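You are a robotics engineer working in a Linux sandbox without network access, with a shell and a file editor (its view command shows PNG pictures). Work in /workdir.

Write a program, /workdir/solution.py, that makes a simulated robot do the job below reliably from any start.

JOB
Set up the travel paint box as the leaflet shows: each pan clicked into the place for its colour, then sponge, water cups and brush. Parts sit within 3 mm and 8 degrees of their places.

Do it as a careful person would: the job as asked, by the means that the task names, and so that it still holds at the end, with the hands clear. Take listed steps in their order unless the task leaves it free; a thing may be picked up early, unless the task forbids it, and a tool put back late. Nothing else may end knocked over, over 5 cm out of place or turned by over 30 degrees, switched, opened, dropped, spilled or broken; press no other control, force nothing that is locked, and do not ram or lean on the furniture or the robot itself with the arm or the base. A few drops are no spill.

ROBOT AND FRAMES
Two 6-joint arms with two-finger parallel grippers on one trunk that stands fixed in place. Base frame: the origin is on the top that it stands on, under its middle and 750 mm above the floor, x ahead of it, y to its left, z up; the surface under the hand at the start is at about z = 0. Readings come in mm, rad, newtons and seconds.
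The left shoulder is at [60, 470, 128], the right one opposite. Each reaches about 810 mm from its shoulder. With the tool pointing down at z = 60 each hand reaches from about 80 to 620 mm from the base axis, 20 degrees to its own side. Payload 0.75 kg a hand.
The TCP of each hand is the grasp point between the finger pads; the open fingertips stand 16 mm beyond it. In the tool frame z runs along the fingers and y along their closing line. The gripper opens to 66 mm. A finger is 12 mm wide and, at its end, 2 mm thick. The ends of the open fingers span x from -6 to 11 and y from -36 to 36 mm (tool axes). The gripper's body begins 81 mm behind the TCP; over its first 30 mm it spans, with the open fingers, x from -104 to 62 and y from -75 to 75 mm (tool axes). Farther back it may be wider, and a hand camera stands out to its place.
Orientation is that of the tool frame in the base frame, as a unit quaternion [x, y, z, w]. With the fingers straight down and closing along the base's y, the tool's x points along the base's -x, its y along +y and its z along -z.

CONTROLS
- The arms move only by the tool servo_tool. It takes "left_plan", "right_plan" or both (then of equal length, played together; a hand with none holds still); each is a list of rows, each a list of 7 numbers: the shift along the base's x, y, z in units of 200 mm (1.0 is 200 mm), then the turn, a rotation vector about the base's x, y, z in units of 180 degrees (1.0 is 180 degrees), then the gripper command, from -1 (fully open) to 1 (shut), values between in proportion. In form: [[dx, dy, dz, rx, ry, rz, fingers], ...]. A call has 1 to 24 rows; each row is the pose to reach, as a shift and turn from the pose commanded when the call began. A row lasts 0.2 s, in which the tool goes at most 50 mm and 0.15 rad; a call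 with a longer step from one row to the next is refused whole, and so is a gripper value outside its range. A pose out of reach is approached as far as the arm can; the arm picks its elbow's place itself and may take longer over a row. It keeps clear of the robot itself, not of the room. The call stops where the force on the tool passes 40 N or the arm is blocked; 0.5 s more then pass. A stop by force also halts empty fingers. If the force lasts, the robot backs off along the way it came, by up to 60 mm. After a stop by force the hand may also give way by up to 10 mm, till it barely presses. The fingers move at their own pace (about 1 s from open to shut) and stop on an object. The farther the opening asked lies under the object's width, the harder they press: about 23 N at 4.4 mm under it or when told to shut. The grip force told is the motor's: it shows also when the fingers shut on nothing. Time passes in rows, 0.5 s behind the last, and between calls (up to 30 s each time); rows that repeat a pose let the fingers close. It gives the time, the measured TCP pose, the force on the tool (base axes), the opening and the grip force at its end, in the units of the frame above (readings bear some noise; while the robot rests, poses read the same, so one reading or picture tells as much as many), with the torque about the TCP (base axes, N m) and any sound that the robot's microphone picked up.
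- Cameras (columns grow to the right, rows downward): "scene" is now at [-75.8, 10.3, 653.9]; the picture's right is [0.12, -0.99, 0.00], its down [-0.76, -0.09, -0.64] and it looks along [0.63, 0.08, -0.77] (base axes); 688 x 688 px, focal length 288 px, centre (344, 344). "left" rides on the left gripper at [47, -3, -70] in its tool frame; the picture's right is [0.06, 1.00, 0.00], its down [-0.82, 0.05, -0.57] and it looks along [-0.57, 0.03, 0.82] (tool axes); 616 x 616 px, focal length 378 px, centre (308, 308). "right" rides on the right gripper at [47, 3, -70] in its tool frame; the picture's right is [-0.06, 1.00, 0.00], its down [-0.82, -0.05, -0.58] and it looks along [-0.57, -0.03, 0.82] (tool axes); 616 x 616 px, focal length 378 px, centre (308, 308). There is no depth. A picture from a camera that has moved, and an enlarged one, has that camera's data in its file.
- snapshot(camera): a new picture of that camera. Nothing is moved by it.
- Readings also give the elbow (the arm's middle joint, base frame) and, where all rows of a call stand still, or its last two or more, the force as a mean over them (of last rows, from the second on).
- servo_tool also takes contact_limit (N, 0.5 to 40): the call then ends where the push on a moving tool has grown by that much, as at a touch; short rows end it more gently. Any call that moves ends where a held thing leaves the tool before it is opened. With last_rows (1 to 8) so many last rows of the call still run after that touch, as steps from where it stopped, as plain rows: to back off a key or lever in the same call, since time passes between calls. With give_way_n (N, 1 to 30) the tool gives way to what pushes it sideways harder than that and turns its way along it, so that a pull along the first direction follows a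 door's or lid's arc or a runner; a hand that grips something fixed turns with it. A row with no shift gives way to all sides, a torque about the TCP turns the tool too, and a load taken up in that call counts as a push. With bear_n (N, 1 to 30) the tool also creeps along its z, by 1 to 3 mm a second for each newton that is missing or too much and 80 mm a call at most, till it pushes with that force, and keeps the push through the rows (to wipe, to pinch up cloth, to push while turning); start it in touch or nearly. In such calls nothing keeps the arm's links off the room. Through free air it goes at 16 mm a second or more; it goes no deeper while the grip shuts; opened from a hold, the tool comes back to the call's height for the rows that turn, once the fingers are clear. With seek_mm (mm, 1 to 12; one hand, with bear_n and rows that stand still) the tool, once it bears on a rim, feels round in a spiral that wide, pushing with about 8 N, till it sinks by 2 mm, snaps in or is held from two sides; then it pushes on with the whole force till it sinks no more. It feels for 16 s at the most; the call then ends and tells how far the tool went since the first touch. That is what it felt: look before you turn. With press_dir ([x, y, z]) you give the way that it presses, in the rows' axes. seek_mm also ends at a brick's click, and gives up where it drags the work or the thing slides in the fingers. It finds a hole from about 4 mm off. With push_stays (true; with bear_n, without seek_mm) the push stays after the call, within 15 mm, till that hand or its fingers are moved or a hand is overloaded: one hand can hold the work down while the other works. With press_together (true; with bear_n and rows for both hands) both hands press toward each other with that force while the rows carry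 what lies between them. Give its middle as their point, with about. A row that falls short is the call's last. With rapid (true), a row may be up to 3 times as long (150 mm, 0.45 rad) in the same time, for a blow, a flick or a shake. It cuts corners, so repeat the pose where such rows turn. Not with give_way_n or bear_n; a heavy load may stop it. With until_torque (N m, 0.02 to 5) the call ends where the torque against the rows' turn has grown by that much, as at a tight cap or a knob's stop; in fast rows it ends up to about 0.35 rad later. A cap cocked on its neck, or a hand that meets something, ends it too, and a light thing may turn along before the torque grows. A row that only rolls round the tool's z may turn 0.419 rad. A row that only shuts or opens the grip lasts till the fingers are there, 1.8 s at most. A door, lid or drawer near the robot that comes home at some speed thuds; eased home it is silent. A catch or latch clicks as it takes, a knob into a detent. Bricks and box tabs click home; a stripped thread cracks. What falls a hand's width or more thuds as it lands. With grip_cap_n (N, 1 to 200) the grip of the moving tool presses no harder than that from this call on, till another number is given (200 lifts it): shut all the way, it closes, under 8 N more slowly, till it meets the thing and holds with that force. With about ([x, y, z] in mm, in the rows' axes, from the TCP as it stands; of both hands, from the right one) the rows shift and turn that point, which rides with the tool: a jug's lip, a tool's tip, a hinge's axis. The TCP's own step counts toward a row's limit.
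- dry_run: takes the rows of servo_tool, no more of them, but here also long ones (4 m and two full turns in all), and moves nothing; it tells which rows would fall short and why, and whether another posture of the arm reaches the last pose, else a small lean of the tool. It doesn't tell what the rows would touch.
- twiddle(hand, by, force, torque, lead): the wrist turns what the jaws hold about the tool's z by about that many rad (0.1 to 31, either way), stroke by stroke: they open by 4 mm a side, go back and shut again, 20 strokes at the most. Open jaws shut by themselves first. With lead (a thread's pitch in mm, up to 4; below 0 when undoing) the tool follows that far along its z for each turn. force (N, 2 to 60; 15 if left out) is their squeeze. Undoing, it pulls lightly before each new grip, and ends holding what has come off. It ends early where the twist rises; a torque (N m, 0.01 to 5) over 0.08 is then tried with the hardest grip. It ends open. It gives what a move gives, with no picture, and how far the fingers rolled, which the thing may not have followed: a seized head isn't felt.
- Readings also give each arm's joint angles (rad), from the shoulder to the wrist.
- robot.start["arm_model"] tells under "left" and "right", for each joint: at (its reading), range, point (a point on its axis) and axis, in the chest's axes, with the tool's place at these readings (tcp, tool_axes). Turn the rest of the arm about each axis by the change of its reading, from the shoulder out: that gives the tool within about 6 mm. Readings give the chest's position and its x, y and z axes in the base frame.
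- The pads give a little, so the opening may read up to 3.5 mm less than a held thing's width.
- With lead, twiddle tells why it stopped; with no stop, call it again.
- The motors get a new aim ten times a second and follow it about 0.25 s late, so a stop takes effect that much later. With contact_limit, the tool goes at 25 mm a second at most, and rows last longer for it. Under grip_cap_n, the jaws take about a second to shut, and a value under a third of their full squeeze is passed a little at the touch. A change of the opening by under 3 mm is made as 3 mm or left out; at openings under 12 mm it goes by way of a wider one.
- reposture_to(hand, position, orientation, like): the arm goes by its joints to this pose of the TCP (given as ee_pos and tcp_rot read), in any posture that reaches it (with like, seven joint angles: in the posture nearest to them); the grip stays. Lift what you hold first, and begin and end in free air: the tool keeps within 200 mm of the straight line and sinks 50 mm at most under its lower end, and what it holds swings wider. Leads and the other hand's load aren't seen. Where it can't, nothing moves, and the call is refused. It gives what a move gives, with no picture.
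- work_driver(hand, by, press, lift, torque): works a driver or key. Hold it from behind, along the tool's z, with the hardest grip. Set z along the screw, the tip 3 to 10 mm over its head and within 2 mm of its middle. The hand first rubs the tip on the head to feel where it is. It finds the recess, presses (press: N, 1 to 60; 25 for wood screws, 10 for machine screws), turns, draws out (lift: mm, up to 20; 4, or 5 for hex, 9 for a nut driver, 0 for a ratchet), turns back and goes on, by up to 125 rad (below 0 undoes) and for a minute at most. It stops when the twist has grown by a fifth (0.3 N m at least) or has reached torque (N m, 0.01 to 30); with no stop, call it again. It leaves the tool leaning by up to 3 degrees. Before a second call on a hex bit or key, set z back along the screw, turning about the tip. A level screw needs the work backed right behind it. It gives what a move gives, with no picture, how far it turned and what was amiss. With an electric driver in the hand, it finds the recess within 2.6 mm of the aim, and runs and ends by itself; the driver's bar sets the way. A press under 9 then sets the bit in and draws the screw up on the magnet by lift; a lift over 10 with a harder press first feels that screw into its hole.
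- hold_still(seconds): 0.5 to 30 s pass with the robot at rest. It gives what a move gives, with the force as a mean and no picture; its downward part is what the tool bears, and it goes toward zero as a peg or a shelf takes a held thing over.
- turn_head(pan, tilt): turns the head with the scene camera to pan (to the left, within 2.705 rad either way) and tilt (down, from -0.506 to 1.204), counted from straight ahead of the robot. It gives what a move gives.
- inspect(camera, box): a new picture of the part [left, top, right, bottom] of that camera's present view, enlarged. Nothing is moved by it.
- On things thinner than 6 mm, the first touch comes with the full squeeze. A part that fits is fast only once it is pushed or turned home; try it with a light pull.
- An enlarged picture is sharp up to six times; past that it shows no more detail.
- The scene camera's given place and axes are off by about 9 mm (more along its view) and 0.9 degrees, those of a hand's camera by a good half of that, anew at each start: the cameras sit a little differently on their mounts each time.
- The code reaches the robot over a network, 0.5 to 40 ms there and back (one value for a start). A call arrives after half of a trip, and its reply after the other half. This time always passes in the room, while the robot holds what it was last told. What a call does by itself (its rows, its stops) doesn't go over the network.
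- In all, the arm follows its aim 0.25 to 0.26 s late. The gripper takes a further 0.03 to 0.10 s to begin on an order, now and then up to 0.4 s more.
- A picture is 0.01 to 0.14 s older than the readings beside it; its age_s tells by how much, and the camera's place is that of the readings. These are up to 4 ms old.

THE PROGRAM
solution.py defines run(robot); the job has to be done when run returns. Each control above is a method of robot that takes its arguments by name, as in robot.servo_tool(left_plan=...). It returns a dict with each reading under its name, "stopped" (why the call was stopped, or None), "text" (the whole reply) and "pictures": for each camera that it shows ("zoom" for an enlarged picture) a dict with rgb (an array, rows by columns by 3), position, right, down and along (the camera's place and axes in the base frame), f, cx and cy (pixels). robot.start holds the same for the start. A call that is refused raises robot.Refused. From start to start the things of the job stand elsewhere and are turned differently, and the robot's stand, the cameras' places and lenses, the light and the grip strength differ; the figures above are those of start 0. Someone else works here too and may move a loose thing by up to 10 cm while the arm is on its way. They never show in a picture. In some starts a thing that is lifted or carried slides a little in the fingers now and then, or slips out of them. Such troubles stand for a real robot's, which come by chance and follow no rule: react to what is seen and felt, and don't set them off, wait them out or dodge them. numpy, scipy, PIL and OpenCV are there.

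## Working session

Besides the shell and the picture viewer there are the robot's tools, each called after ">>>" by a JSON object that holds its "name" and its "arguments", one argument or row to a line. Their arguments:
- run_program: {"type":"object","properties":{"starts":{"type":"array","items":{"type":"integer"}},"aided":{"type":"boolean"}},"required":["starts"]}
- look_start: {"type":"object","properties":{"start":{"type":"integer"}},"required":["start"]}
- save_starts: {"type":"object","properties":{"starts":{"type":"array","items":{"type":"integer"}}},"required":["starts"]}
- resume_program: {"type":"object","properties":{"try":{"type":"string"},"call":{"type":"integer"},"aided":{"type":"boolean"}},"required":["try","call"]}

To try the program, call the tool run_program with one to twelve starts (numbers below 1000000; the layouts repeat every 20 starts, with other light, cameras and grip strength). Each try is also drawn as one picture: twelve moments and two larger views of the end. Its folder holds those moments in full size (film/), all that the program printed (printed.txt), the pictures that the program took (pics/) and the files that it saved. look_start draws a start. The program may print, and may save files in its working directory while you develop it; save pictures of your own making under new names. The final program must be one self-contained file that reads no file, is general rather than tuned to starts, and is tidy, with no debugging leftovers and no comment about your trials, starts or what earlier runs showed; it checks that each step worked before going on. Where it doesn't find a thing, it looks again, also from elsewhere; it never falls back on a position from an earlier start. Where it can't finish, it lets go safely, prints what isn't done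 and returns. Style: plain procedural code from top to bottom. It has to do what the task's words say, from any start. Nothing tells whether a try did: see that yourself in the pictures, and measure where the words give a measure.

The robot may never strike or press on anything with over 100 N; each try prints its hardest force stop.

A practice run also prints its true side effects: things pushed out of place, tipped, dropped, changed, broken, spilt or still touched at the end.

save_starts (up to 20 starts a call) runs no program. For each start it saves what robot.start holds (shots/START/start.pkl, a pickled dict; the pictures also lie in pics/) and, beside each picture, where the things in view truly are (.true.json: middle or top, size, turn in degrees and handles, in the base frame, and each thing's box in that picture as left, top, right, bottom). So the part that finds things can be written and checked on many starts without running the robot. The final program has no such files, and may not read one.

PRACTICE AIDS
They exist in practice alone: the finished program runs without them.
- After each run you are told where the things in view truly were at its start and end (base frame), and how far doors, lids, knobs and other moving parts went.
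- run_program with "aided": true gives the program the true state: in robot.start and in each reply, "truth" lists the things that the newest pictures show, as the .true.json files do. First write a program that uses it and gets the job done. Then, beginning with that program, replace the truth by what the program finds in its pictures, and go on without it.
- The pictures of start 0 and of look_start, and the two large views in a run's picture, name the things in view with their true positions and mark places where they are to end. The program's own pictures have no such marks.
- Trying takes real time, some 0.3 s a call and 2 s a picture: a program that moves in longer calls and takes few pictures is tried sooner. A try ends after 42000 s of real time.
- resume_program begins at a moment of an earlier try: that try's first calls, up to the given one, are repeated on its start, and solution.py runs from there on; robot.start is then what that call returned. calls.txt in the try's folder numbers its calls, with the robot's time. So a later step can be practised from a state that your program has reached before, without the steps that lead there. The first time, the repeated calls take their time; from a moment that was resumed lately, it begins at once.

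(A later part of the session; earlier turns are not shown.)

View /tmp/v.png

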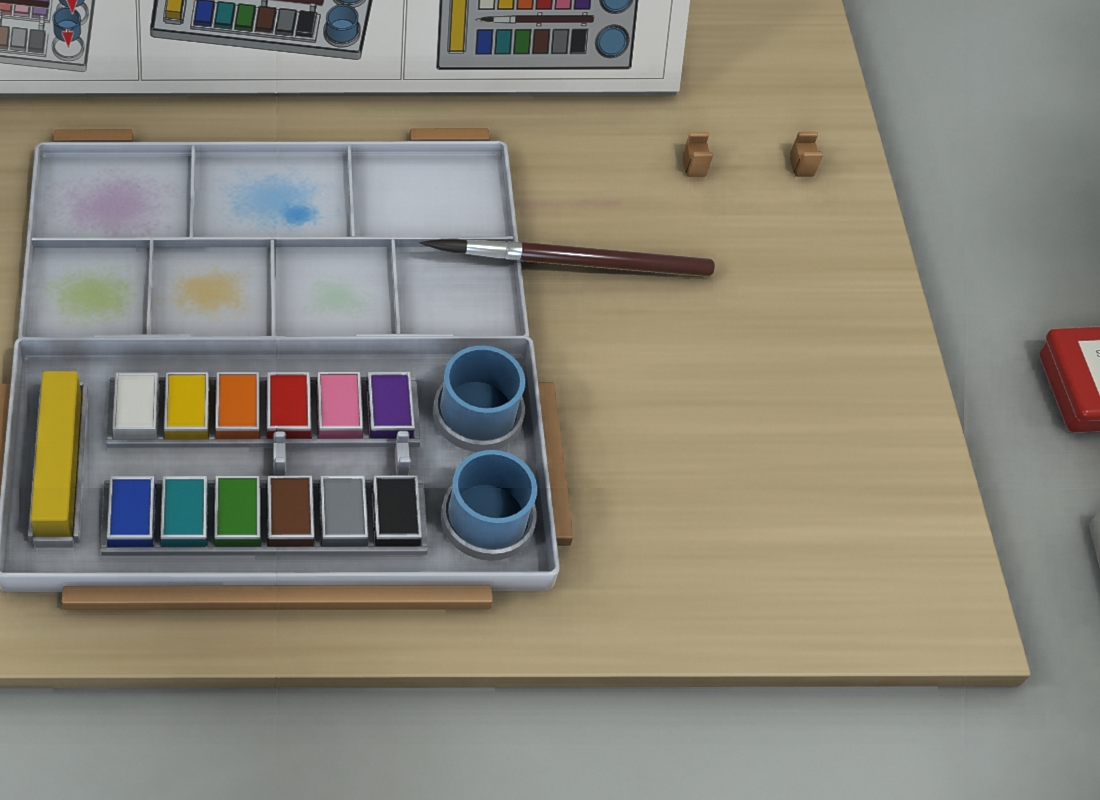

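```bash
cd /workdir && ls && wc -l src/*.py solution.py && cat build.sh
```

```text
an1.py
an2.py
an3.py
an4.py
an5.py
an6.py
boxfit0.py
boxfit1.pkl
boxfit1.py
build.sh
cal0.py
core.py
cup0.py
cup1.py
dev.py
dev2.py
dev3.py
devhook.py
devsetup.py
edit1.py
edit2.py
exp.py
exp_gather.py
fing0.py
fing1.py
lib0.py
lib1.py
pan0.py
parfit.py
pics
runs
shots
solution.py
src
src_v1
src_v2
start0
stats.py
sub.py
summ.py
t_a.py
t_box.py
t_br.py
t_br2.py
t_br3.py
t_br4.py
t_br5.py
t_br6.py
t_chk.py
t_comp.py
t_dry.py
t_dry2.py
t_fit.py
t_not.py
t_ov.py
t_plan.py
t_s2.py
t_sp.py
t_surv.py
tmp_a.py
tmp_b.py
tr.sh
trace.txt
   133 src/p1_geom.py
   159 src/p2_models.py
   196 src/p3_vision.py
   154 src/p4_motion.py
   117 src/p5_calibrate.py
   138 src/p6_world.py
   186 src/p7_seeing.py
   192 src/p8_planning.py
   442 src/p9_task.py
  1798 solution.py
  3515 total
#!/bin/bash
cd /workdir; cat src/p[0-9]*.py > core.py; cat core.py $1 > solution.py
```

```bash
cd /workdir && cat src/p9*.py
```

```text
# ---------------------------------------------------------------- looking round

def parking_pose(hand):
    return pose(DOWN, (300, 540 * SIDE[hand], 280))


def park(cell, hands):
    for hand in hands:
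        if not is_near(true_pose(cell, hand), parking_pose(hand), 50, 0.3):
            travel(cell, hand, parking_pose(hand))


def take_turn(cell, hand, gap):
    """Sends the other hand out of the way; this one opens to gap as it moves next."""
    park(cell, [other for other in SIDE if other != hand])
    cell[hand]["grip"] = 1 - gap / 33


def scene_view(cell, area):
    """One sharp picture from the head that shows the points area, put together from enlarged ones."""
    head = cell["head"]
    u, side = project(head, area), int(0.42 * head["f"])
    size = np.array(head["rgb"].shape[1::-1])
    counts = np.minimum(np.ceil(np.ptp(u, axis=0) / side), size // side).astype(int)
    left, top = np.clip((u.min(0) + u.max(0) - counts * side) / 2, 0, size - counts * side).astype(int)
    tiles = [[take_picture(cell, "scene", (x, y, x + side, y + side)) for x in left + side * np.arange(counts[0])]
             for y in top + side * np.arange(counts[1])]
    rgb = np.vstack([np.hstack([tile["rgb"] for tile in row]) for row in tiles])
    return dict(make_view(dict(tiles[0][0], rgb=rgb), head["T"]), white=head.get("white"))


def seek_box(cell):
    """Looks over the table for the box. Gives the view and the box's pose in it, or None."""
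    for pan, tilt in ((0, 1.0), (0.3, 0.9), (-0.3, 0.9)):
        send(cell, "turn_head", pan=pan, tilt=tilt)
        whole = take_picture(cell, "scene")
        cell["head"] = make_view(whole, camera_pose(whole))
        view = scene_view(cell, corners((60, -600, 0), (620, 600, 0)))
        for yaw in (0, 0.25, -0.25):
            for place in ((x, y, RIB_LEVEL) for x in (300, 450) for y in (0, 170, -170)):
                box = find_box(view, pose(turn(yaw * EZ), place), 110, 0.1)
                if box is not None:
                    return view, box
    return None


def set_box(cell, T):
    cell["box"] = pose(turn(turn_vector(T[:3, :3])[2] * EZ), (*T[:2, 3], RIB_LEVEL))
    for thing in cell["things"]:
        if thing["done"]:
            thing["T"] = place_of(cell, thing)


def filled_box(cell, view):
    """The edges of the box and of the parts in it, as far as those parts let the view show them."""
    model, solids, eye = BOX_MODEL, [KIT[2] + (0, 0, 0, 0.8)], apply(inverse(cell["box"]), view["T"][:3, 3])
    inside = [thing for thing in cell["things"] if thing["done"]]
    for thing in inside:
        solids.append(moved_solid(thing["place"], KINDS[thing["kind"]]["solid"]))
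        model = model[clearance(solids[-1], model[:, :3]) > 3]
    model = np.vstack([model] + [moved_model(thing["place"], thing["model"]) for thing in inside])
    for planes in solids:
        model = model[~hides(planes + (0, 0, 0, 1.2), eye, model[:, :3])]
    return model


def see_box(cell, view):
    """The box's pose in a view, or None. As the box may slide, this renews its place."""
    model = filled_box(cell, view)
    view = behind(view, [hull_of(thing, 1.5) for thing in loose_things(cell) if thing["T"] is not None])
    for reaches in ((4, 3, 2, 1, 1), (10, 8, 6, 4, 2, 1, 1)):
        box, share, length = fit_model(view, model, cell["box"], reaches, spread=(4, 4, 1.5, 0.008, 0.008, 0.015))
        if share > 0.48 and length > 300:
            set_box(cell, box)
            return box
    return None


def see_placed(cell, view, box, thing):
    """The thing's pose where the view, in which the box has the pose box, shows it at about its place; else None.

    The brush alone is free to lie far off lengthwise, while its rests set its height."""
    kind, place = thing["kind"], box @ thing["place"]
    view = behind(view, other_solids(cell, thing, -1.2) + [moved_solid(box, KIT[2])])
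    rise, shifts = (0.15, range(-12, 13, 4)) if kind == "brush" else (1.5, [0])
    spread = (3, 3, rise) + (1.5 / np.abs(KINDS[kind]["hull"]).max(),) * 3
    fits = [fit_model(view, thing["model"], shifted(place, d * place[:3, 2]), (3, 2, 1, 0.6), spread=spread) for d in shifts]
    T, share, _ = max(fits, key=lambda fit: merit(fit) - np.linalg.norm(difference(fit[0], place)))
    return aligned(kind, T, place) if share > 0.45 and has_colour(view, thing, T) else None


def is_seated(cell, view, box, thing):
    T = see_placed(cell, view, box, thing)
    return T is not None and is_near(T, box @ thing["place"], 2.5, 0.1)


def survey(cell, view):
    """Finds the parts in a view from above. Gives the spots at which there is much to see."""
    view = behind(view, supports(cell)[1:3] + ROBOT)
    spots, busy = open_spots(cell, view)
    identify(cell, view, spots)
    return spots[busy > 0.12]


def note_clutter(cell, spots):
    """Keeps what else stands beside the board, so that the hands stay clear of it."""
    spots = spots[~on_board(cell, spots, -35) & (least_clearance(other_solids(cell) + ROBOT, spots[:, None]) > 22)]
    groups = [spots[np.linalg.norm(spots - spot, axis=1) < 70] * (1, 1, 0) for spot in spots]
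    cell["clutter"] = [solid(np.vstack(group[:, None] + prism(6, 0, 30, 6))) for group in groups]


def search_with_hands(cell, wanted):
    """Looks down from one place after another until the wanted things are found."""
    for y in (0, 170, 340, -170, -340):
        for x in (0, -150, 130):
            if all(thing["T"] is not None for thing in wanted):
                return
            target = apply(cell["box"], (x, y, 0))
            options = [(hand, viewing_pose(cell, hand, target, 260, R @ DOWN)) for hand in SIDE for R in spins(8)]
            hand, tool = min(options, key=lambda option: strain(cell, option[0], option[1][None])[0]
                             + max(30 - room_for(fixed_solids(cell), option[1][None], 66)[0], 0))
            take_turn(cell, hand, 66)
            if travel(cell, hand, tool):
                survey(cell, hand_view(cell, hand))


def search(cell, thing):
    """Finds the box and all loose parts anew from the head, and this thing also from elsewhere if need be."""
    park(cell, SIDE)
    for other in loose_things(cell):
        other.update(T=None, seated=False)
    view = scene_view(cell, apply(cell["box"], corners((-240, -470, -18), (330, 470, 0))))
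    if see_box(cell, view) is None:
        box = find_box(view, cell["box"], 110, 0.15, filled_box(cell, view))
        set_box(cell, cell["box"] if box is None else box)
    note_clutter(cell, survey(cell, view))
    if thing["T"] is None and len(thing["missed_at"]) < 3 and is_seated(cell, view, cell["box"], thing):
        thing["T"] = place_of(cell, thing)
    search_with_hands(cell, [thing])


def look_at(cell, hand, thing):
    """Renews the thing's pose from close by. It becomes None where the thing isn't seen there."""
    kind, view, centre = thing["kind"], hand_view(cell, hand), thing["T"][:3, 3]
    box = see_box(cell, view) if over_box(cell, centre) else None
    T = None if box is None else see_placed(cell, view, box, thing)
    thing["seated"] = T is not None and is_near(T, box @ thing["place"], 1.7 if kind == "brush" else 2.3, 0.1)
    if thing["seated"] or T is not None and kind == "brush":
        thing["T"] = box @ thing["place"] if thing["seated"] else T
        return True
    partly = behind(view, other_solids(cell, thing, -1.2))
    T, share, _ = seek_kind(partly, supports(cell) + other_solids(cell, thing), kind, centre, 14, [thing["T"]])
    if share < 0.5 or not has_colour(partly, thing, T):
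        thing.update(T=None, missed_at=thing["missed_at"] + [centre])
        return False
    thing.update(T=squared(kind, T), missed_at=[])
    notice_others(cell, view, thing, centre)
    return True


def see_held(cell, view, thing, move):
    """The pose in the tool's frame of the held thing, which may have slid from the one meant; or None."""
    model, grain, meant, gap = thing["model"], KINDS[thing["kind"]]["grain"], move["meant"], gap_of(cell, move["hand"])
    if thing["kind"] == "sponge":
        squash = np.abs(meant[1, :3]) * (1 - (gap + 0.5) / move["width"])
        model = np.c_[model[:, :3] * (1 - squash), model[:, 3:]]
    view = dict(view, T=mount(cell, move["hand"]), solids=finger_solids(gap))
    turns = np.array([turn(a * EY) @ meant[:3, :3] for a in np.arange(-0.6, 0.61, 0.04)])
    fits = [fit_model(view, model, T, grain * np.array([2, 1.2, 0.7, 0.4, 0.3]), meant, (3, 0.4, 3, 0.02, 0.3, 0.02))
            for T in propose(view, model, turns, meant[:3, 3], 14, grain, 4) + [meant]]
    T, share, _ = max(fits, key=merit)
    return aligned(thing["kind"], T, meant) if share > 0.45 else None


# ---------------------------------------------------------------- handling the parts

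SQUEEZE = {"pan": 18, "sponge": 8, "cup": 9, "brush": 12}


def is_home(thing):
    return thing["seated"] and thing["clicked"]


def holds(cell, move):
    return max(move["width"] - 7, 4) < gap_of(cell, move["hand"]) < move["width"] + 3.5


def let_go(cell, hand, opening):
    set_gap(cell, hand, opening)
    move_to(cell, hand, [above(true_pose(cell, hand), LOOK_HEIGHT)], 8)


def grip(cell, thing, move):
    """Shuts the fingers on the thing. Where that sits fast, the hand gives way until both touch it."""
    hand, before = move["hand"], true_pose(cell, move["hand"])
    move["held"] = shifted(move["held"], apply(inverse(before), move["tool"][:3, 3]) * (1, 0, 1))
    set_gap(cell, hand, 0, grip_cap_n=SQUEEZE[thing["kind"]])
    excess = gap_of(cell, hand) - move["width"]
    if 1 < excess < 8:
        now = true_pose(cell, hand)
        move_to(cell, hand, [shifted(now, np.sign((now - before)[:3, 3] @ now[:3, 1]) * excess / 2 * now[:3, 1])], 2)
    return holds(cell, move)


def pick_up(cell, thing, ways, move):
    """Goes to the thing, looks at it and lifts it. Gives the move so begun, or None."""
    for _ in range(3):
        hand, tool = move["hand"], move["tool"]
        take_turn(cell, hand, move["opening"])
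        if not (travel(cell, hand, above(tool, LOOK_HEIGHT)) and look_at(cell, hand, thing)) or is_home(thing):
            break
        move = choose_move(cell, thing, ways, near=tool)
        if move is None:
            break
        if move["hand"] == hand and is_near(move["tool"], tool, 15, 0.4):
            tool = move["tool"]
            set_gap(cell, hand, move["opening"])
            if (move_to(cell, hand, [above(tool, 20), tool], 7) and is_near(true_pose(cell, hand), tool, 4, 0.1)
                    and grip(cell, thing, move) and move_to(cell, hand, [above(tool, 25)], 8) and holds(cell, move)):
                return move
            let_go(cell, hand, move["opening"])
            break
    thing["failed"].append(tool)
    return None


def take_aim(cell, thing, move):
    """Looks how the thing sits in the fingers and where its goal is.

    Gives the tool pose that joins them, or None where there is no room for it."""
    hand = move["hand"]
    view = hand_view(cell, hand)
    held = see_held(cell, view, thing, move)
    if held is not None and (thing["kind"] != "brush" or not is_near(held, move["held"], 4.2, 0.05)):
        move["held"] = held
    thing["T"] = true_pose(cell, hand) @ move["held"]
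    if move["final"]:
        box = see_box(cell, view)
        move["goal"] = (cell["box"] if box is None else box) @ move["place"]
    else:
        notice_others(cell, behind(view, [hull_of(thing)]), thing, move["goal"][:3, 3])
    tool, body = move["goal"] @ inverse(move["held"]), apply(move["goal"], KINDS[thing["kind"]]["skin"])
    is_free = all(clearance(hull_of(other), body).min() > 0 for other in loose_things(cell, thing) if other["T"] is not None)
    fits = angles_for(cell, hand, tool) is not None and room_for(obstacles(cell, thing), tool[None], move["opening"])[0] > -2
    return tool if is_free and fits else None


def lower(cell, thing, move):
    """Carries the held thing over its goal and lowers it. Returns whether it has come down there.

    In the box it takes aim once more from just above, and again whenever the thing catches on a rib."""
    hand = move["hand"]
    if not travel(cell, hand, above(move["goal"] @ inverse(move["held"]), 30), thing, move["held"]):
        return False
    for tries_left in range(5 if move["final"] else 0, -1, -1):
        tool = take_aim(cell, thing, move) if holds(cell, move) else None
        if tool is None:
            return False
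        if tries_left < 5:
            move_to(cell, hand, [above(tool, 7), above(tool, -1.5)], 3)
            miss = difference(true_pose(cell, hand) @ move["held"], move["goal"])[:3]
            is_level = thing["kind"] != "brush" or abs(miss @ move["goal"][:3, 2]) < 1.1
            if miss[2] < 2.1 and is_level or miss[2] < 5 and not tries_left:
                return True
            if miss[2] > 5:
                break
        move_to(cell, hand, [above(tool, 10)], 6)
    move_to(cell, hand, [above(tool, 40)], 8)
    return False


def other_spot(cell, thing, move, tried):
    """The best free spot, away from those tried, on which to lay down the thing as it is held; or None."""
    spots = [T for T in free_spots(cell, thing) if not any(is_near(T, other, 40, 9) for other in tried)]
    goals = np.reshape([T @ pose(R) for T in spots for R in KINDS[thing["kind"]]["same"]], (-1, 4, 4))
    costs = tool_costs(cell, goals @ inverse(move["held"]), move["opening"], obstacles(cell, thing), 0.5)
    costs = costs[list(SIDE).index(move["hand"])]
    return goals[np.argmin(costs)] if np.isfinite(costs).any() else None


def put_down(cell, thing, move):
    """Sets the held thing down at its goal, else on a free spot, else where it was taken from."""
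    hand, tried = move["hand"], []
    move.update(meant=move["held"], place=inverse(cell["box"]) @ move["goal"], opening=move["width"] + 6)
    while not lower(cell, thing, move):
        if not holds(cell, move):
            thing["T"] = None
            return
        tried.append(move["goal"])
        spot = other_spot(cell, thing, move, tried) if len(tried) < 3 else None
        if spot is None:
            travel(cell, hand, above(move["tool"], 30), thing, move["held"])
            move_to(cell, hand, [above(move["tool"], 7), move["tool"]], 3)
            break
        move.update(goal=spot, final=False)
    thing["T"] = true_pose(cell, hand) @ move["held"]
    let_go(cell, hand, move["opening"])
    look_at(cell, hand, thing)


def move_once(cell, thing, aside=False):
    """Takes the thing one step on the way to its place. Returns False where there is no way."""
    ways = plan_ways(cell, thing, aside)
    move = choose_move(cell, thing, ways)
    if move is None:
        return False
    move = pick_up(cell, thing, ways, move)
    if move is not None:
        clicks = cell["clicks"]
        thing.update(failed=[], seated=False)
        put_down(cell, thing, move)
        thing["clicked"] = thing["kind"] != "pan" or cell["clicks"] > clicks
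    return True


def make_room(cell, thing):
    """Moves aside the loose part that is nearest to the thing or to its place."""
    points = np.array([thing["T"][:3, 3], place_of(cell, thing)[:3, 3]])
    gaps = [(clearance(hull_of(other), points).min(), other) for other in loose_things(cell, thing) if other["T"] is not None]
    return any(move_once(cell, other, aside=True) for gap, other in sorted(gaps, key=lambda pair: pair[0]) if gap < 60)


def look_from_above(cell, thing, gap):
    """Takes a hand over the thing's place to look at it.

    If it is seated, gives the hand and the tool pose that puts the fingertips on its top; else None."""
    centre = place_of(cell, thing)[:3, 3]
    top = pose(cell["box"][:3, :3] @ ACROSS, centre + apply(pose(thing["place"][:3, :3]), KINDS[thing["kind"]]["hull"]).max(0) * EZ)
    tools = np.array([top @ pose(R @ DOWN) @ pose(p=-TIP) for R in spins(2)])
    costs = tool_costs(cell, shifted(tools, 10 * EZ), gap, fixed_solids(cell), 0.5)
    costs += [[0 if is_near(true_pose(cell, hand), tool, 80, 1.5) else 1.5 for tool in tools] for hand in SIDE]
    i, j = np.unravel_index(np.argmin(costs), costs.shape)
    hand = list(SIDE)[i]
    take_turn(cell, hand, gap)
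    if travel(cell, hand, above(tools[j], 20)) and look_at(cell, hand, thing) and thing["seated"]:
        return hand, shifted(tools[j], thing["T"][:3, 3] - centre)
    return None


def click_in(cell, thing):
    """Presses on the seated pan with both fingertips, harder each time. Returns whether it was heard to snap in."""
    clicks, found = cell["clicks"], look_from_above(cell, thing, 13)
    if found is None:
        return False
    hand, tool = found
    if move_to(cell, hand, [above(tool, 8), tool], 4):
        touch = read_angles(cell, hand)
        for force in (14, 22, 28, 33):
            if cell["clicks"] > clicks or not push_down(cell, hand, touch, force):
                break
    move_to(cell, hand, [above(tool, 25)], 8)
    return cell["clicks"] > clicks


def settle(cell, thing):
    """Makes sure of a part that lies at its place: a pan is pressed home, all else is looked at."""
    if thing["clicked"]:
        look_from_above(cell, thing, 45)
    else:
        thing["clicked"] = click_in(cell, thing) or thing["seated"] and click_in(cell, thing)


# ---------------------------------------------------------------- the job

TIME_LIMIT = 6000


def install(cell, thing):
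    """Works on one part until it sits in its place; a pan must also have clicked."""
    thing.update(seated=False, missed_at=[])
    for _ in range(10):
        if thing["T"] is None:
            search(cell, thing)
        if thing["T"] is not None and not is_home(thing) and is_near(thing["T"], place_of(cell, thing), 8, 9):
            settle(cell, thing)
        elif thing["T"] is None:
            return
        if is_home(thing) or cell["reply"]["time"] > TIME_LIMIT:
            break
        if thing["T"] is not None and not move_once(cell, thing) and not make_room(cell, thing):
            cell["clutter"] = []
    thing["done"] = is_home(thing)


def check_box(cell):
    """Presses in any pan that was heard to pop out, and marks the parts that the head doesn't see in place."""
    pans = [thing for thing in cell["things"] if thing["kind"] == "pan" and thing["done"]]
    for thing in pans[::-1]:
        if cell["clicks"] < len(pans):
            click_in(cell, thing)
            thing["done"] = thing["seated"]
    park(cell, SIDE)
    view = scene_view(cell, apply(cell["box"], corners((-70, -125, -5), (70, 125, 25))))
    box = see_box(cell, view)
    for thing in cell["things"]:
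        thing["done"] = thing["done"] and is_seated(cell, view, cell["box"] if box is None else box, thing)


def get_ready(cell):
    """Finds the box, calibrates the arms and the head on it, and finds the parts."""
    for hand in SIDE:
        move_to(cell, hand, [parking_pose(hand)], 40)
        reset_aim(cell, hand)
    found = seek_box(cell)
    if found is None:
        return False
    view, box = found
    set_box(cell, box)
    cell["box_guess"] = cell["box"]
    for hand in SIDE:
        take_turn(cell, hand, 66)
        if not (calibrate(cell, hand) or calibrate(cell, hand)):
            return False
    view["T"] = cell["head"]["T"] = cell["box"] @ inverse(box) @ view["T"]
    view["white"] = cell["head"]["white"] = white_of(cell, [view])
    note_clutter(cell, survey(cell, view))
    cell["bare"] = view
    search_with_hands(cell, cell["things"])
    return True


def run(robot):
    things = list_things()
    cell = {"robot": robot, "reply": robot.start, "things": things, "clicks": 0, "sightings": [], "clutter": []}
    for hand in SIDE:
        tool = read_pose(cell, hand)
        cell[hand] = {"aim": tool, "grip": -1.0, "ways": np.zeros(6), "trim": np.zeros((2, 6)), "errors": np.zeros(18),
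                      "mount": inverse(tool) @ camera_pose(robot.start["pictures"][hand]), "white": None}
    if get_ready(cell):
        steps = [[thing for thing in things if thing["kind"] == kind] for kind in KINDS]
        for step in steps + [things]:
            for _ in range(2):
                to_do = [thing for thing in step if not thing["done"]]
                for thing in to_do:
                    install(cell, thing)
                if to_do:
                    check_box(cell)
    park(cell, SIDE if "box" in cell else ())
    missing = [thing["name"] for thing in loose_things(cell)]
    print("Not done: " + ", ".join(missing) if missing else "The paint box is set up.")
```

```bash
cd /workdir && ./build.sh devhook.py && python -c "import ast;ast.parse(open('solution.py').read())" && cat src/p8*.py
```

```text
# ---------------------------------------------------------------- planning grasps and ways

STEP_COST = 6.0
LOOK_HEIGHT = 35.0


def grasp_family(closing, width, points, depth=0.0, angles=range(0, 360, 10)):
    """Grasps that close along an axis of a thing, from all round it: tool pose, width, opening and cost.

    The fingertips lie by depth beyond one of the points; the first point is the best."""
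    start = EY if closing[2] else EZ
    rows = []
    for angle in np.radians(angles):
        z = turn(angle * closing) @ start
        R = np.c_[np.cross(closing, z), closing, z]
        for point in np.array(points, float):
            cost = (np.linalg.norm(point - points[0]) / np.abs(np.subtract(points, points[0])).max()) ** 2
            T = pose(R, point + depth * z - R @ TIP)
            rows += [(T, width, width + 13, cost), (T, width, width + 7, cost + 0.8)]
    return rows


GRASPS = {kind: dict(zip(("T", "width", "opening", "cost"), map(np.array, zip(*rows)))) for kind, rows in {
    "pan": grasp_family(EY, 30, [(x, 0, z) for z in (0.5, 3, -2.5) for x in (0, 3, -3, 5.8, -5.8)])
    + grasp_family(EX, 19, [(0, y, z) for z in (0.5, 3, -2.5) for y in (0, 8, -8)])
    + [row for way in (EZ, -EZ) for row in grasp_family(way, 12, [(0, 0, 0), (5, 0, 0), (-5, 0, 0)])],
    "sponge": grasp_family(EX, 16, [(0, y, 0) for y in (0, 13, -13, 26, -26)], -1.5)
    + grasp_family(EZ, 20, [(0, y, 0) for y in (0, 13, -13, 26, -26)], -0.5),
    "cup": grasp_family(EX, 34, [(0, 0, 5), (0, 0, -1)], 3),
    "brush": grasp_family(EX, 8.5, [(0, 0, z) for z in (-32, -22, -42, 12)], 2.5, range(55, 126, 5)),
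}.items()}

# The ways in which a thing may be laid down between two grasps.
RESTS = {"pan": [np.eye(3), turn(np.pi / 2 * EY)], "sponge": [np.eye(3), turn(np.pi / 2 * EX)],
         "cup": [np.eye(3), turn(np.pi / 2 * EX)], "brush": [turn(np.pi / 2 * EX)]}


def room_for(solids, tools, gaps):
    """How clear of the solids the hand is in each of these poses, beyond what its far parts need."""
    local = HAND[:, :3] + np.multiply.outer(np.broadcast_to(gaps, len(tools)) / 2, HAND[:, 3:] * EY)
    X = local @ tools[:, :3, :3].transpose(0, 2, 1) + tools[:, None, :3, 3]
    needed = np.interp(HAND[:, 2], (-240, -60, 0, 16), (15, 5, 1, 0))
    room = np.full(len(tools), np.inf)
    for part in (HAND[:, 2] > -10, (HAND[:, 2] <= -10) & (HAND[:, 2] > -55), HAND[:, 2] <= -55):
        points = np.ascontiguousarray(X[:, part])
        span = corners(points.min((0, 1)) - 35, points.max((0, 1)) + 35)
        for planes in solids:
            if (span @ planes[:, :3].T + planes[:, 3]).min(0).max() < 0:
                room = np.minimum(room, (clearance(planes, points) - needed[part]).min(1))
    return room


def fold(q):
    """How far the arm is folded up; from about 3.1 on, the hand comes too near to the arm's own base."""
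    return q[..., 2] + 0.5 * q[..., 4]


def is_allowed(cell, hand, tool):
    """Whether the robot lets the tool go to this pose; a dry run tells where the arm is tightly folded."""
    goal = angles_for(cell, hand, shifted(tool, -2 * EZ))
    if goal is None or fold(goal) < 2.8:
        return goal is not None
    rows = rows_for(cell[hand], [forward(hand, q)[0] for q in straight(hand, read_angles(cell, hand), goal, 150)])
    return f" {len(rows)} (" not in send(cell, "dry_run", **{hand + "_plan": rows})["text"]


def strain(cell, hand, tools):
    """What these tool poses cost the arm; infinite where it can't take them."""
    q = backward(hand, tools) - cell[hand]["errors"][:6]
    cost = (np.maximum(1.3 - q[:, 2], 0) / 0.35) ** 2 + (np.maximum(0.8 - q[:, 4], 0) / 0.3) ** 2
    cost += (np.maximum(fold(q) - 2.95, 0) / 0.08) ** 2 + (q[:, 3] / 1.5) ** 2 + (q[:, 5] / 5) ** 2
    return np.where(((q > LOWEST + 0.1) & (q < HIGHEST - 0.1)).all(1), cost, np.inf)


def tool_costs(cell, tools, openings, solids, lean):
    """For each hand, what it costs to take these tool poses. A tool that leans by lean costs one."""
    tilt, roll = np.arccos(np.clip(-tools[:, 2, 2], -1, 1)), tools[:, 2, 1]
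    costs = np.array([np.maximum(strain(cell, hand, tools), strain(cell, hand, shifted(tools, 45 * EZ))) for hand in SIDE])
    costs += np.where((tilt < 2.4 * lean) & (np.abs(roll) < 0.6), (tilt / lean) ** 2 + (roll / 0.3) ** 2, np.inf)
    fit = costs.min(0) < np.inf
    if fit.any():
        room = room_for(solids, tools[fit], np.broadcast_to(openings, len(tools))[fit])
        costs[:, fit] += np.where(room < -0.5, np.inf, (np.maximum(3 - room, 0) / 1.3) ** 2)
    return costs


def grasp_costs(cell, kind, T, solids, lean=0.5):
    """The cost for each hand, each pose that looks the same as T, and each grasp; and those poses."""
    grasps = GRASPS[kind]
    equals = T @ np.array([pose(R) for R in KINDS[kind]["same"]])
    tools = equals[:, None] @ grasps["T"]
    e, g = np.nonzero((tools[..., 2, 2] < -0.3) & (np.abs(tools[..., 2, 1]) < 0.6))
    costs = np.full((2,) + tools.shape[:2], np.inf)
    costs[:, e, g] = tool_costs(cell, tools[e, g], grasps["opening"][g], solids, lean)
    return costs, equals


def free_spots(cell, thing):
    """Poses in which the thing can lie well apart from all else, on the table or on the board."""
    shape, poses = KINDS[thing["kind"]], []
    solids = obstacles(cell, thing)[2:]
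    spots = [(-165, y) for y in range(-280, 281, 80)] + [(x, y) for x in (-40, 50) for y in (-250, -185, 185, 250)]
    for spot in apply(cell["box"], np.c_[spots, np.zeros(len(spots))]):
        for rest in RESTS[thing["kind"]]:
            alike = len([R for R in shape["same"] if np.allclose(rest @ R @ rest.T @ EZ, EZ)])
            for yaw in spins(8)[:max(1, 8 // alike)]:
                T = pose(yaw @ rest, (*spot[:2], ground(cell, spot) - (shape["hull"] @ rest[2]).min()))
                X = apply(T, shape["skin"])
                if least_clearance(solids, X) > 18 and np.ptp(ground(cell, X + 12 * unit(X - T[:3, 3]))) == 0:
                    poses.append(T)
    return poses


def plan_ways(cell, thing, aside):
    """For each hand and grasp: where to take the thing next, and the cost from there to its place.

    The cheapest way may lead over free spots, to change hands or to turn the thing upright.
    With aside, any free spot will do."""
    kind, solids, gripping = thing["kind"], obstacles(cell, thing), GRASPS[thing["kind"]]["cost"]
    goals = [grasp_costs(cell, kind, place_of(cell, thing), solids, lean=0.25)]
    if aside or (grasp_costs(cell, kind, thing["T"], solids)[0].min(1) + goals[0][0].min(1) + gripping).min() > STEP_COST + 2:
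        goals += [grasp_costs(cell, kind, T, solids) for T in free_spots(cell, thing)]
    tables = np.array([costs.min(1) for costs, _ in goals])
    poses = np.array([equals[costs.argmin(1)] for costs, equals in goals])
    values = np.r_[np.inf if aside else 0.0, np.full(len(goals) - 1, 0.0 if aside else np.inf)]
    for _ in range(3):
        onward = (tables + values[:, None, None]).min(0) + gripping
        values[1:] = np.minimum(values[1:], (tables[1:] + onward).min((1, 2)) + STEP_COST)
    totals = tables + values[:, None, None] + gripping
    best = totals.argmin(0)
    return {"cost": totals.min(0), "goal": np.take_along_axis(poses, best[None, ..., None, None], 0)[0], "final": best == 0}


def choose_move(cell, thing, ways, near=None):
    """The best hand and grasp with which to begin one of these ways, or None.

    Grasps like those that have failed cost more, and so do those that are turned far from the pose near."""
    grasps = GRASPS[thing["kind"]]
    costs, equals = grasp_costs(cell, thing["kind"], thing["T"], obstacles(cell, thing))
    tools = equals[:, None] @ grasps["T"]

    def turned_from(T):
        return np.linalg.norm((tools - T)[..., :3, :3], axis=(2, 3))

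    costs += ways["cost"][:, None] + sum(2.5 * (turned_from(T) < 0.3) for T in thing["failed"])
    if near is not None:
        costs += np.minimum(turned_from(near), 1.5)
    for _ in range(40):
        i, e, g = np.unravel_index(np.argmin(costs), costs.shape)
        if costs[i, e, g] == np.inf:
            break
        if is_allowed(cell, list(SIDE)[i], tools[e, g]):
            return {"hand": list(SIDE)[i], "tool": tools[e, g], "held": inverse(grasps["T"][g]), "width": grasps["width"][g],
                    "opening": grasps["opening"][g], "goal": ways["goal"][i, g], "final": ways["final"][i, g], "cost": costs[i, e, g]}
        costs[i][turned_from(tools[e, g]) < 0.05] = np.inf
    return None


def above(tool, height):
    """The tool pose raised by height, square to its fingers' closing line so that they touch nothing."""
    return shifted(tool, height * unit(EZ - tool[2, 1] * tool[:3, 1]))


def raised_angles(cell, hand, T, height):
    """Angles for T raised to at least this height, drawn in towards the shoulder as far as that needs."""
    inward = unit(np.array([60, 470 * SIDE[hand], 0]) - T[:3, 3] * (1, 1, 0))
    tries = (angles_for(cell, hand, shifted(T, max(height - T[2, 3], 0) * EZ + d * inward)) for d in range(0, 99, 12))
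    return next((q for q in tries if q is not None), None)


def travel(cell, hand, goal, thing=None, held=None):
    """Takes the tool, and the thing that it may hold, to the pose goal on a way that is clear."""
    solids = obstacles(cell, thing)
    gap, ways = max(gap_of(cell, hand), 33 * (1 - cell[hand]["grip"])), []
    start, end = read_angles(cell, hand), angles_for(cell, hand, goal)
    for height in (0, 85, 120, 170, 230):
        up, down = (raised_angles(cell, hand, T, height) for T in (true_pose(cell, hand), goal))
        if up is None or down is None or end is None:
            continue
        hub = angles_for(cell, hand, pose(DOWN, (280, 150 * SIDE[hand], max(height, 140))))
        for stations in ([up, down], [up, np.r_[hub[:5], (up[5] + down[5]) / 2], down]):
            across = [q for a, b in zip(stations, stations[1:]) for q in straight(hand, a, b, 40)]
            tools = np.array([forward(hand, q + cell[hand]["errors"][:6])[0] for q in [up] + across])
            room = room_for(solids, tools, gap).min()
            if thing is not None:
                skin = apply(held, KINDS[thing["kind"]]["skin"])
                room = min(room, least_clearance(solids, np.vstack([apply(T, skin) for T in tools])))
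            path = straight(hand, start, up, 22) + [up] + across + [down] + straight(hand, down, end, 22)
            ways.append((min(room, 20) - 0.05 * len(path), path))
    return bool(ways) and follow(cell, hand, max(ways, key=lambda way: way[0])[1])
```

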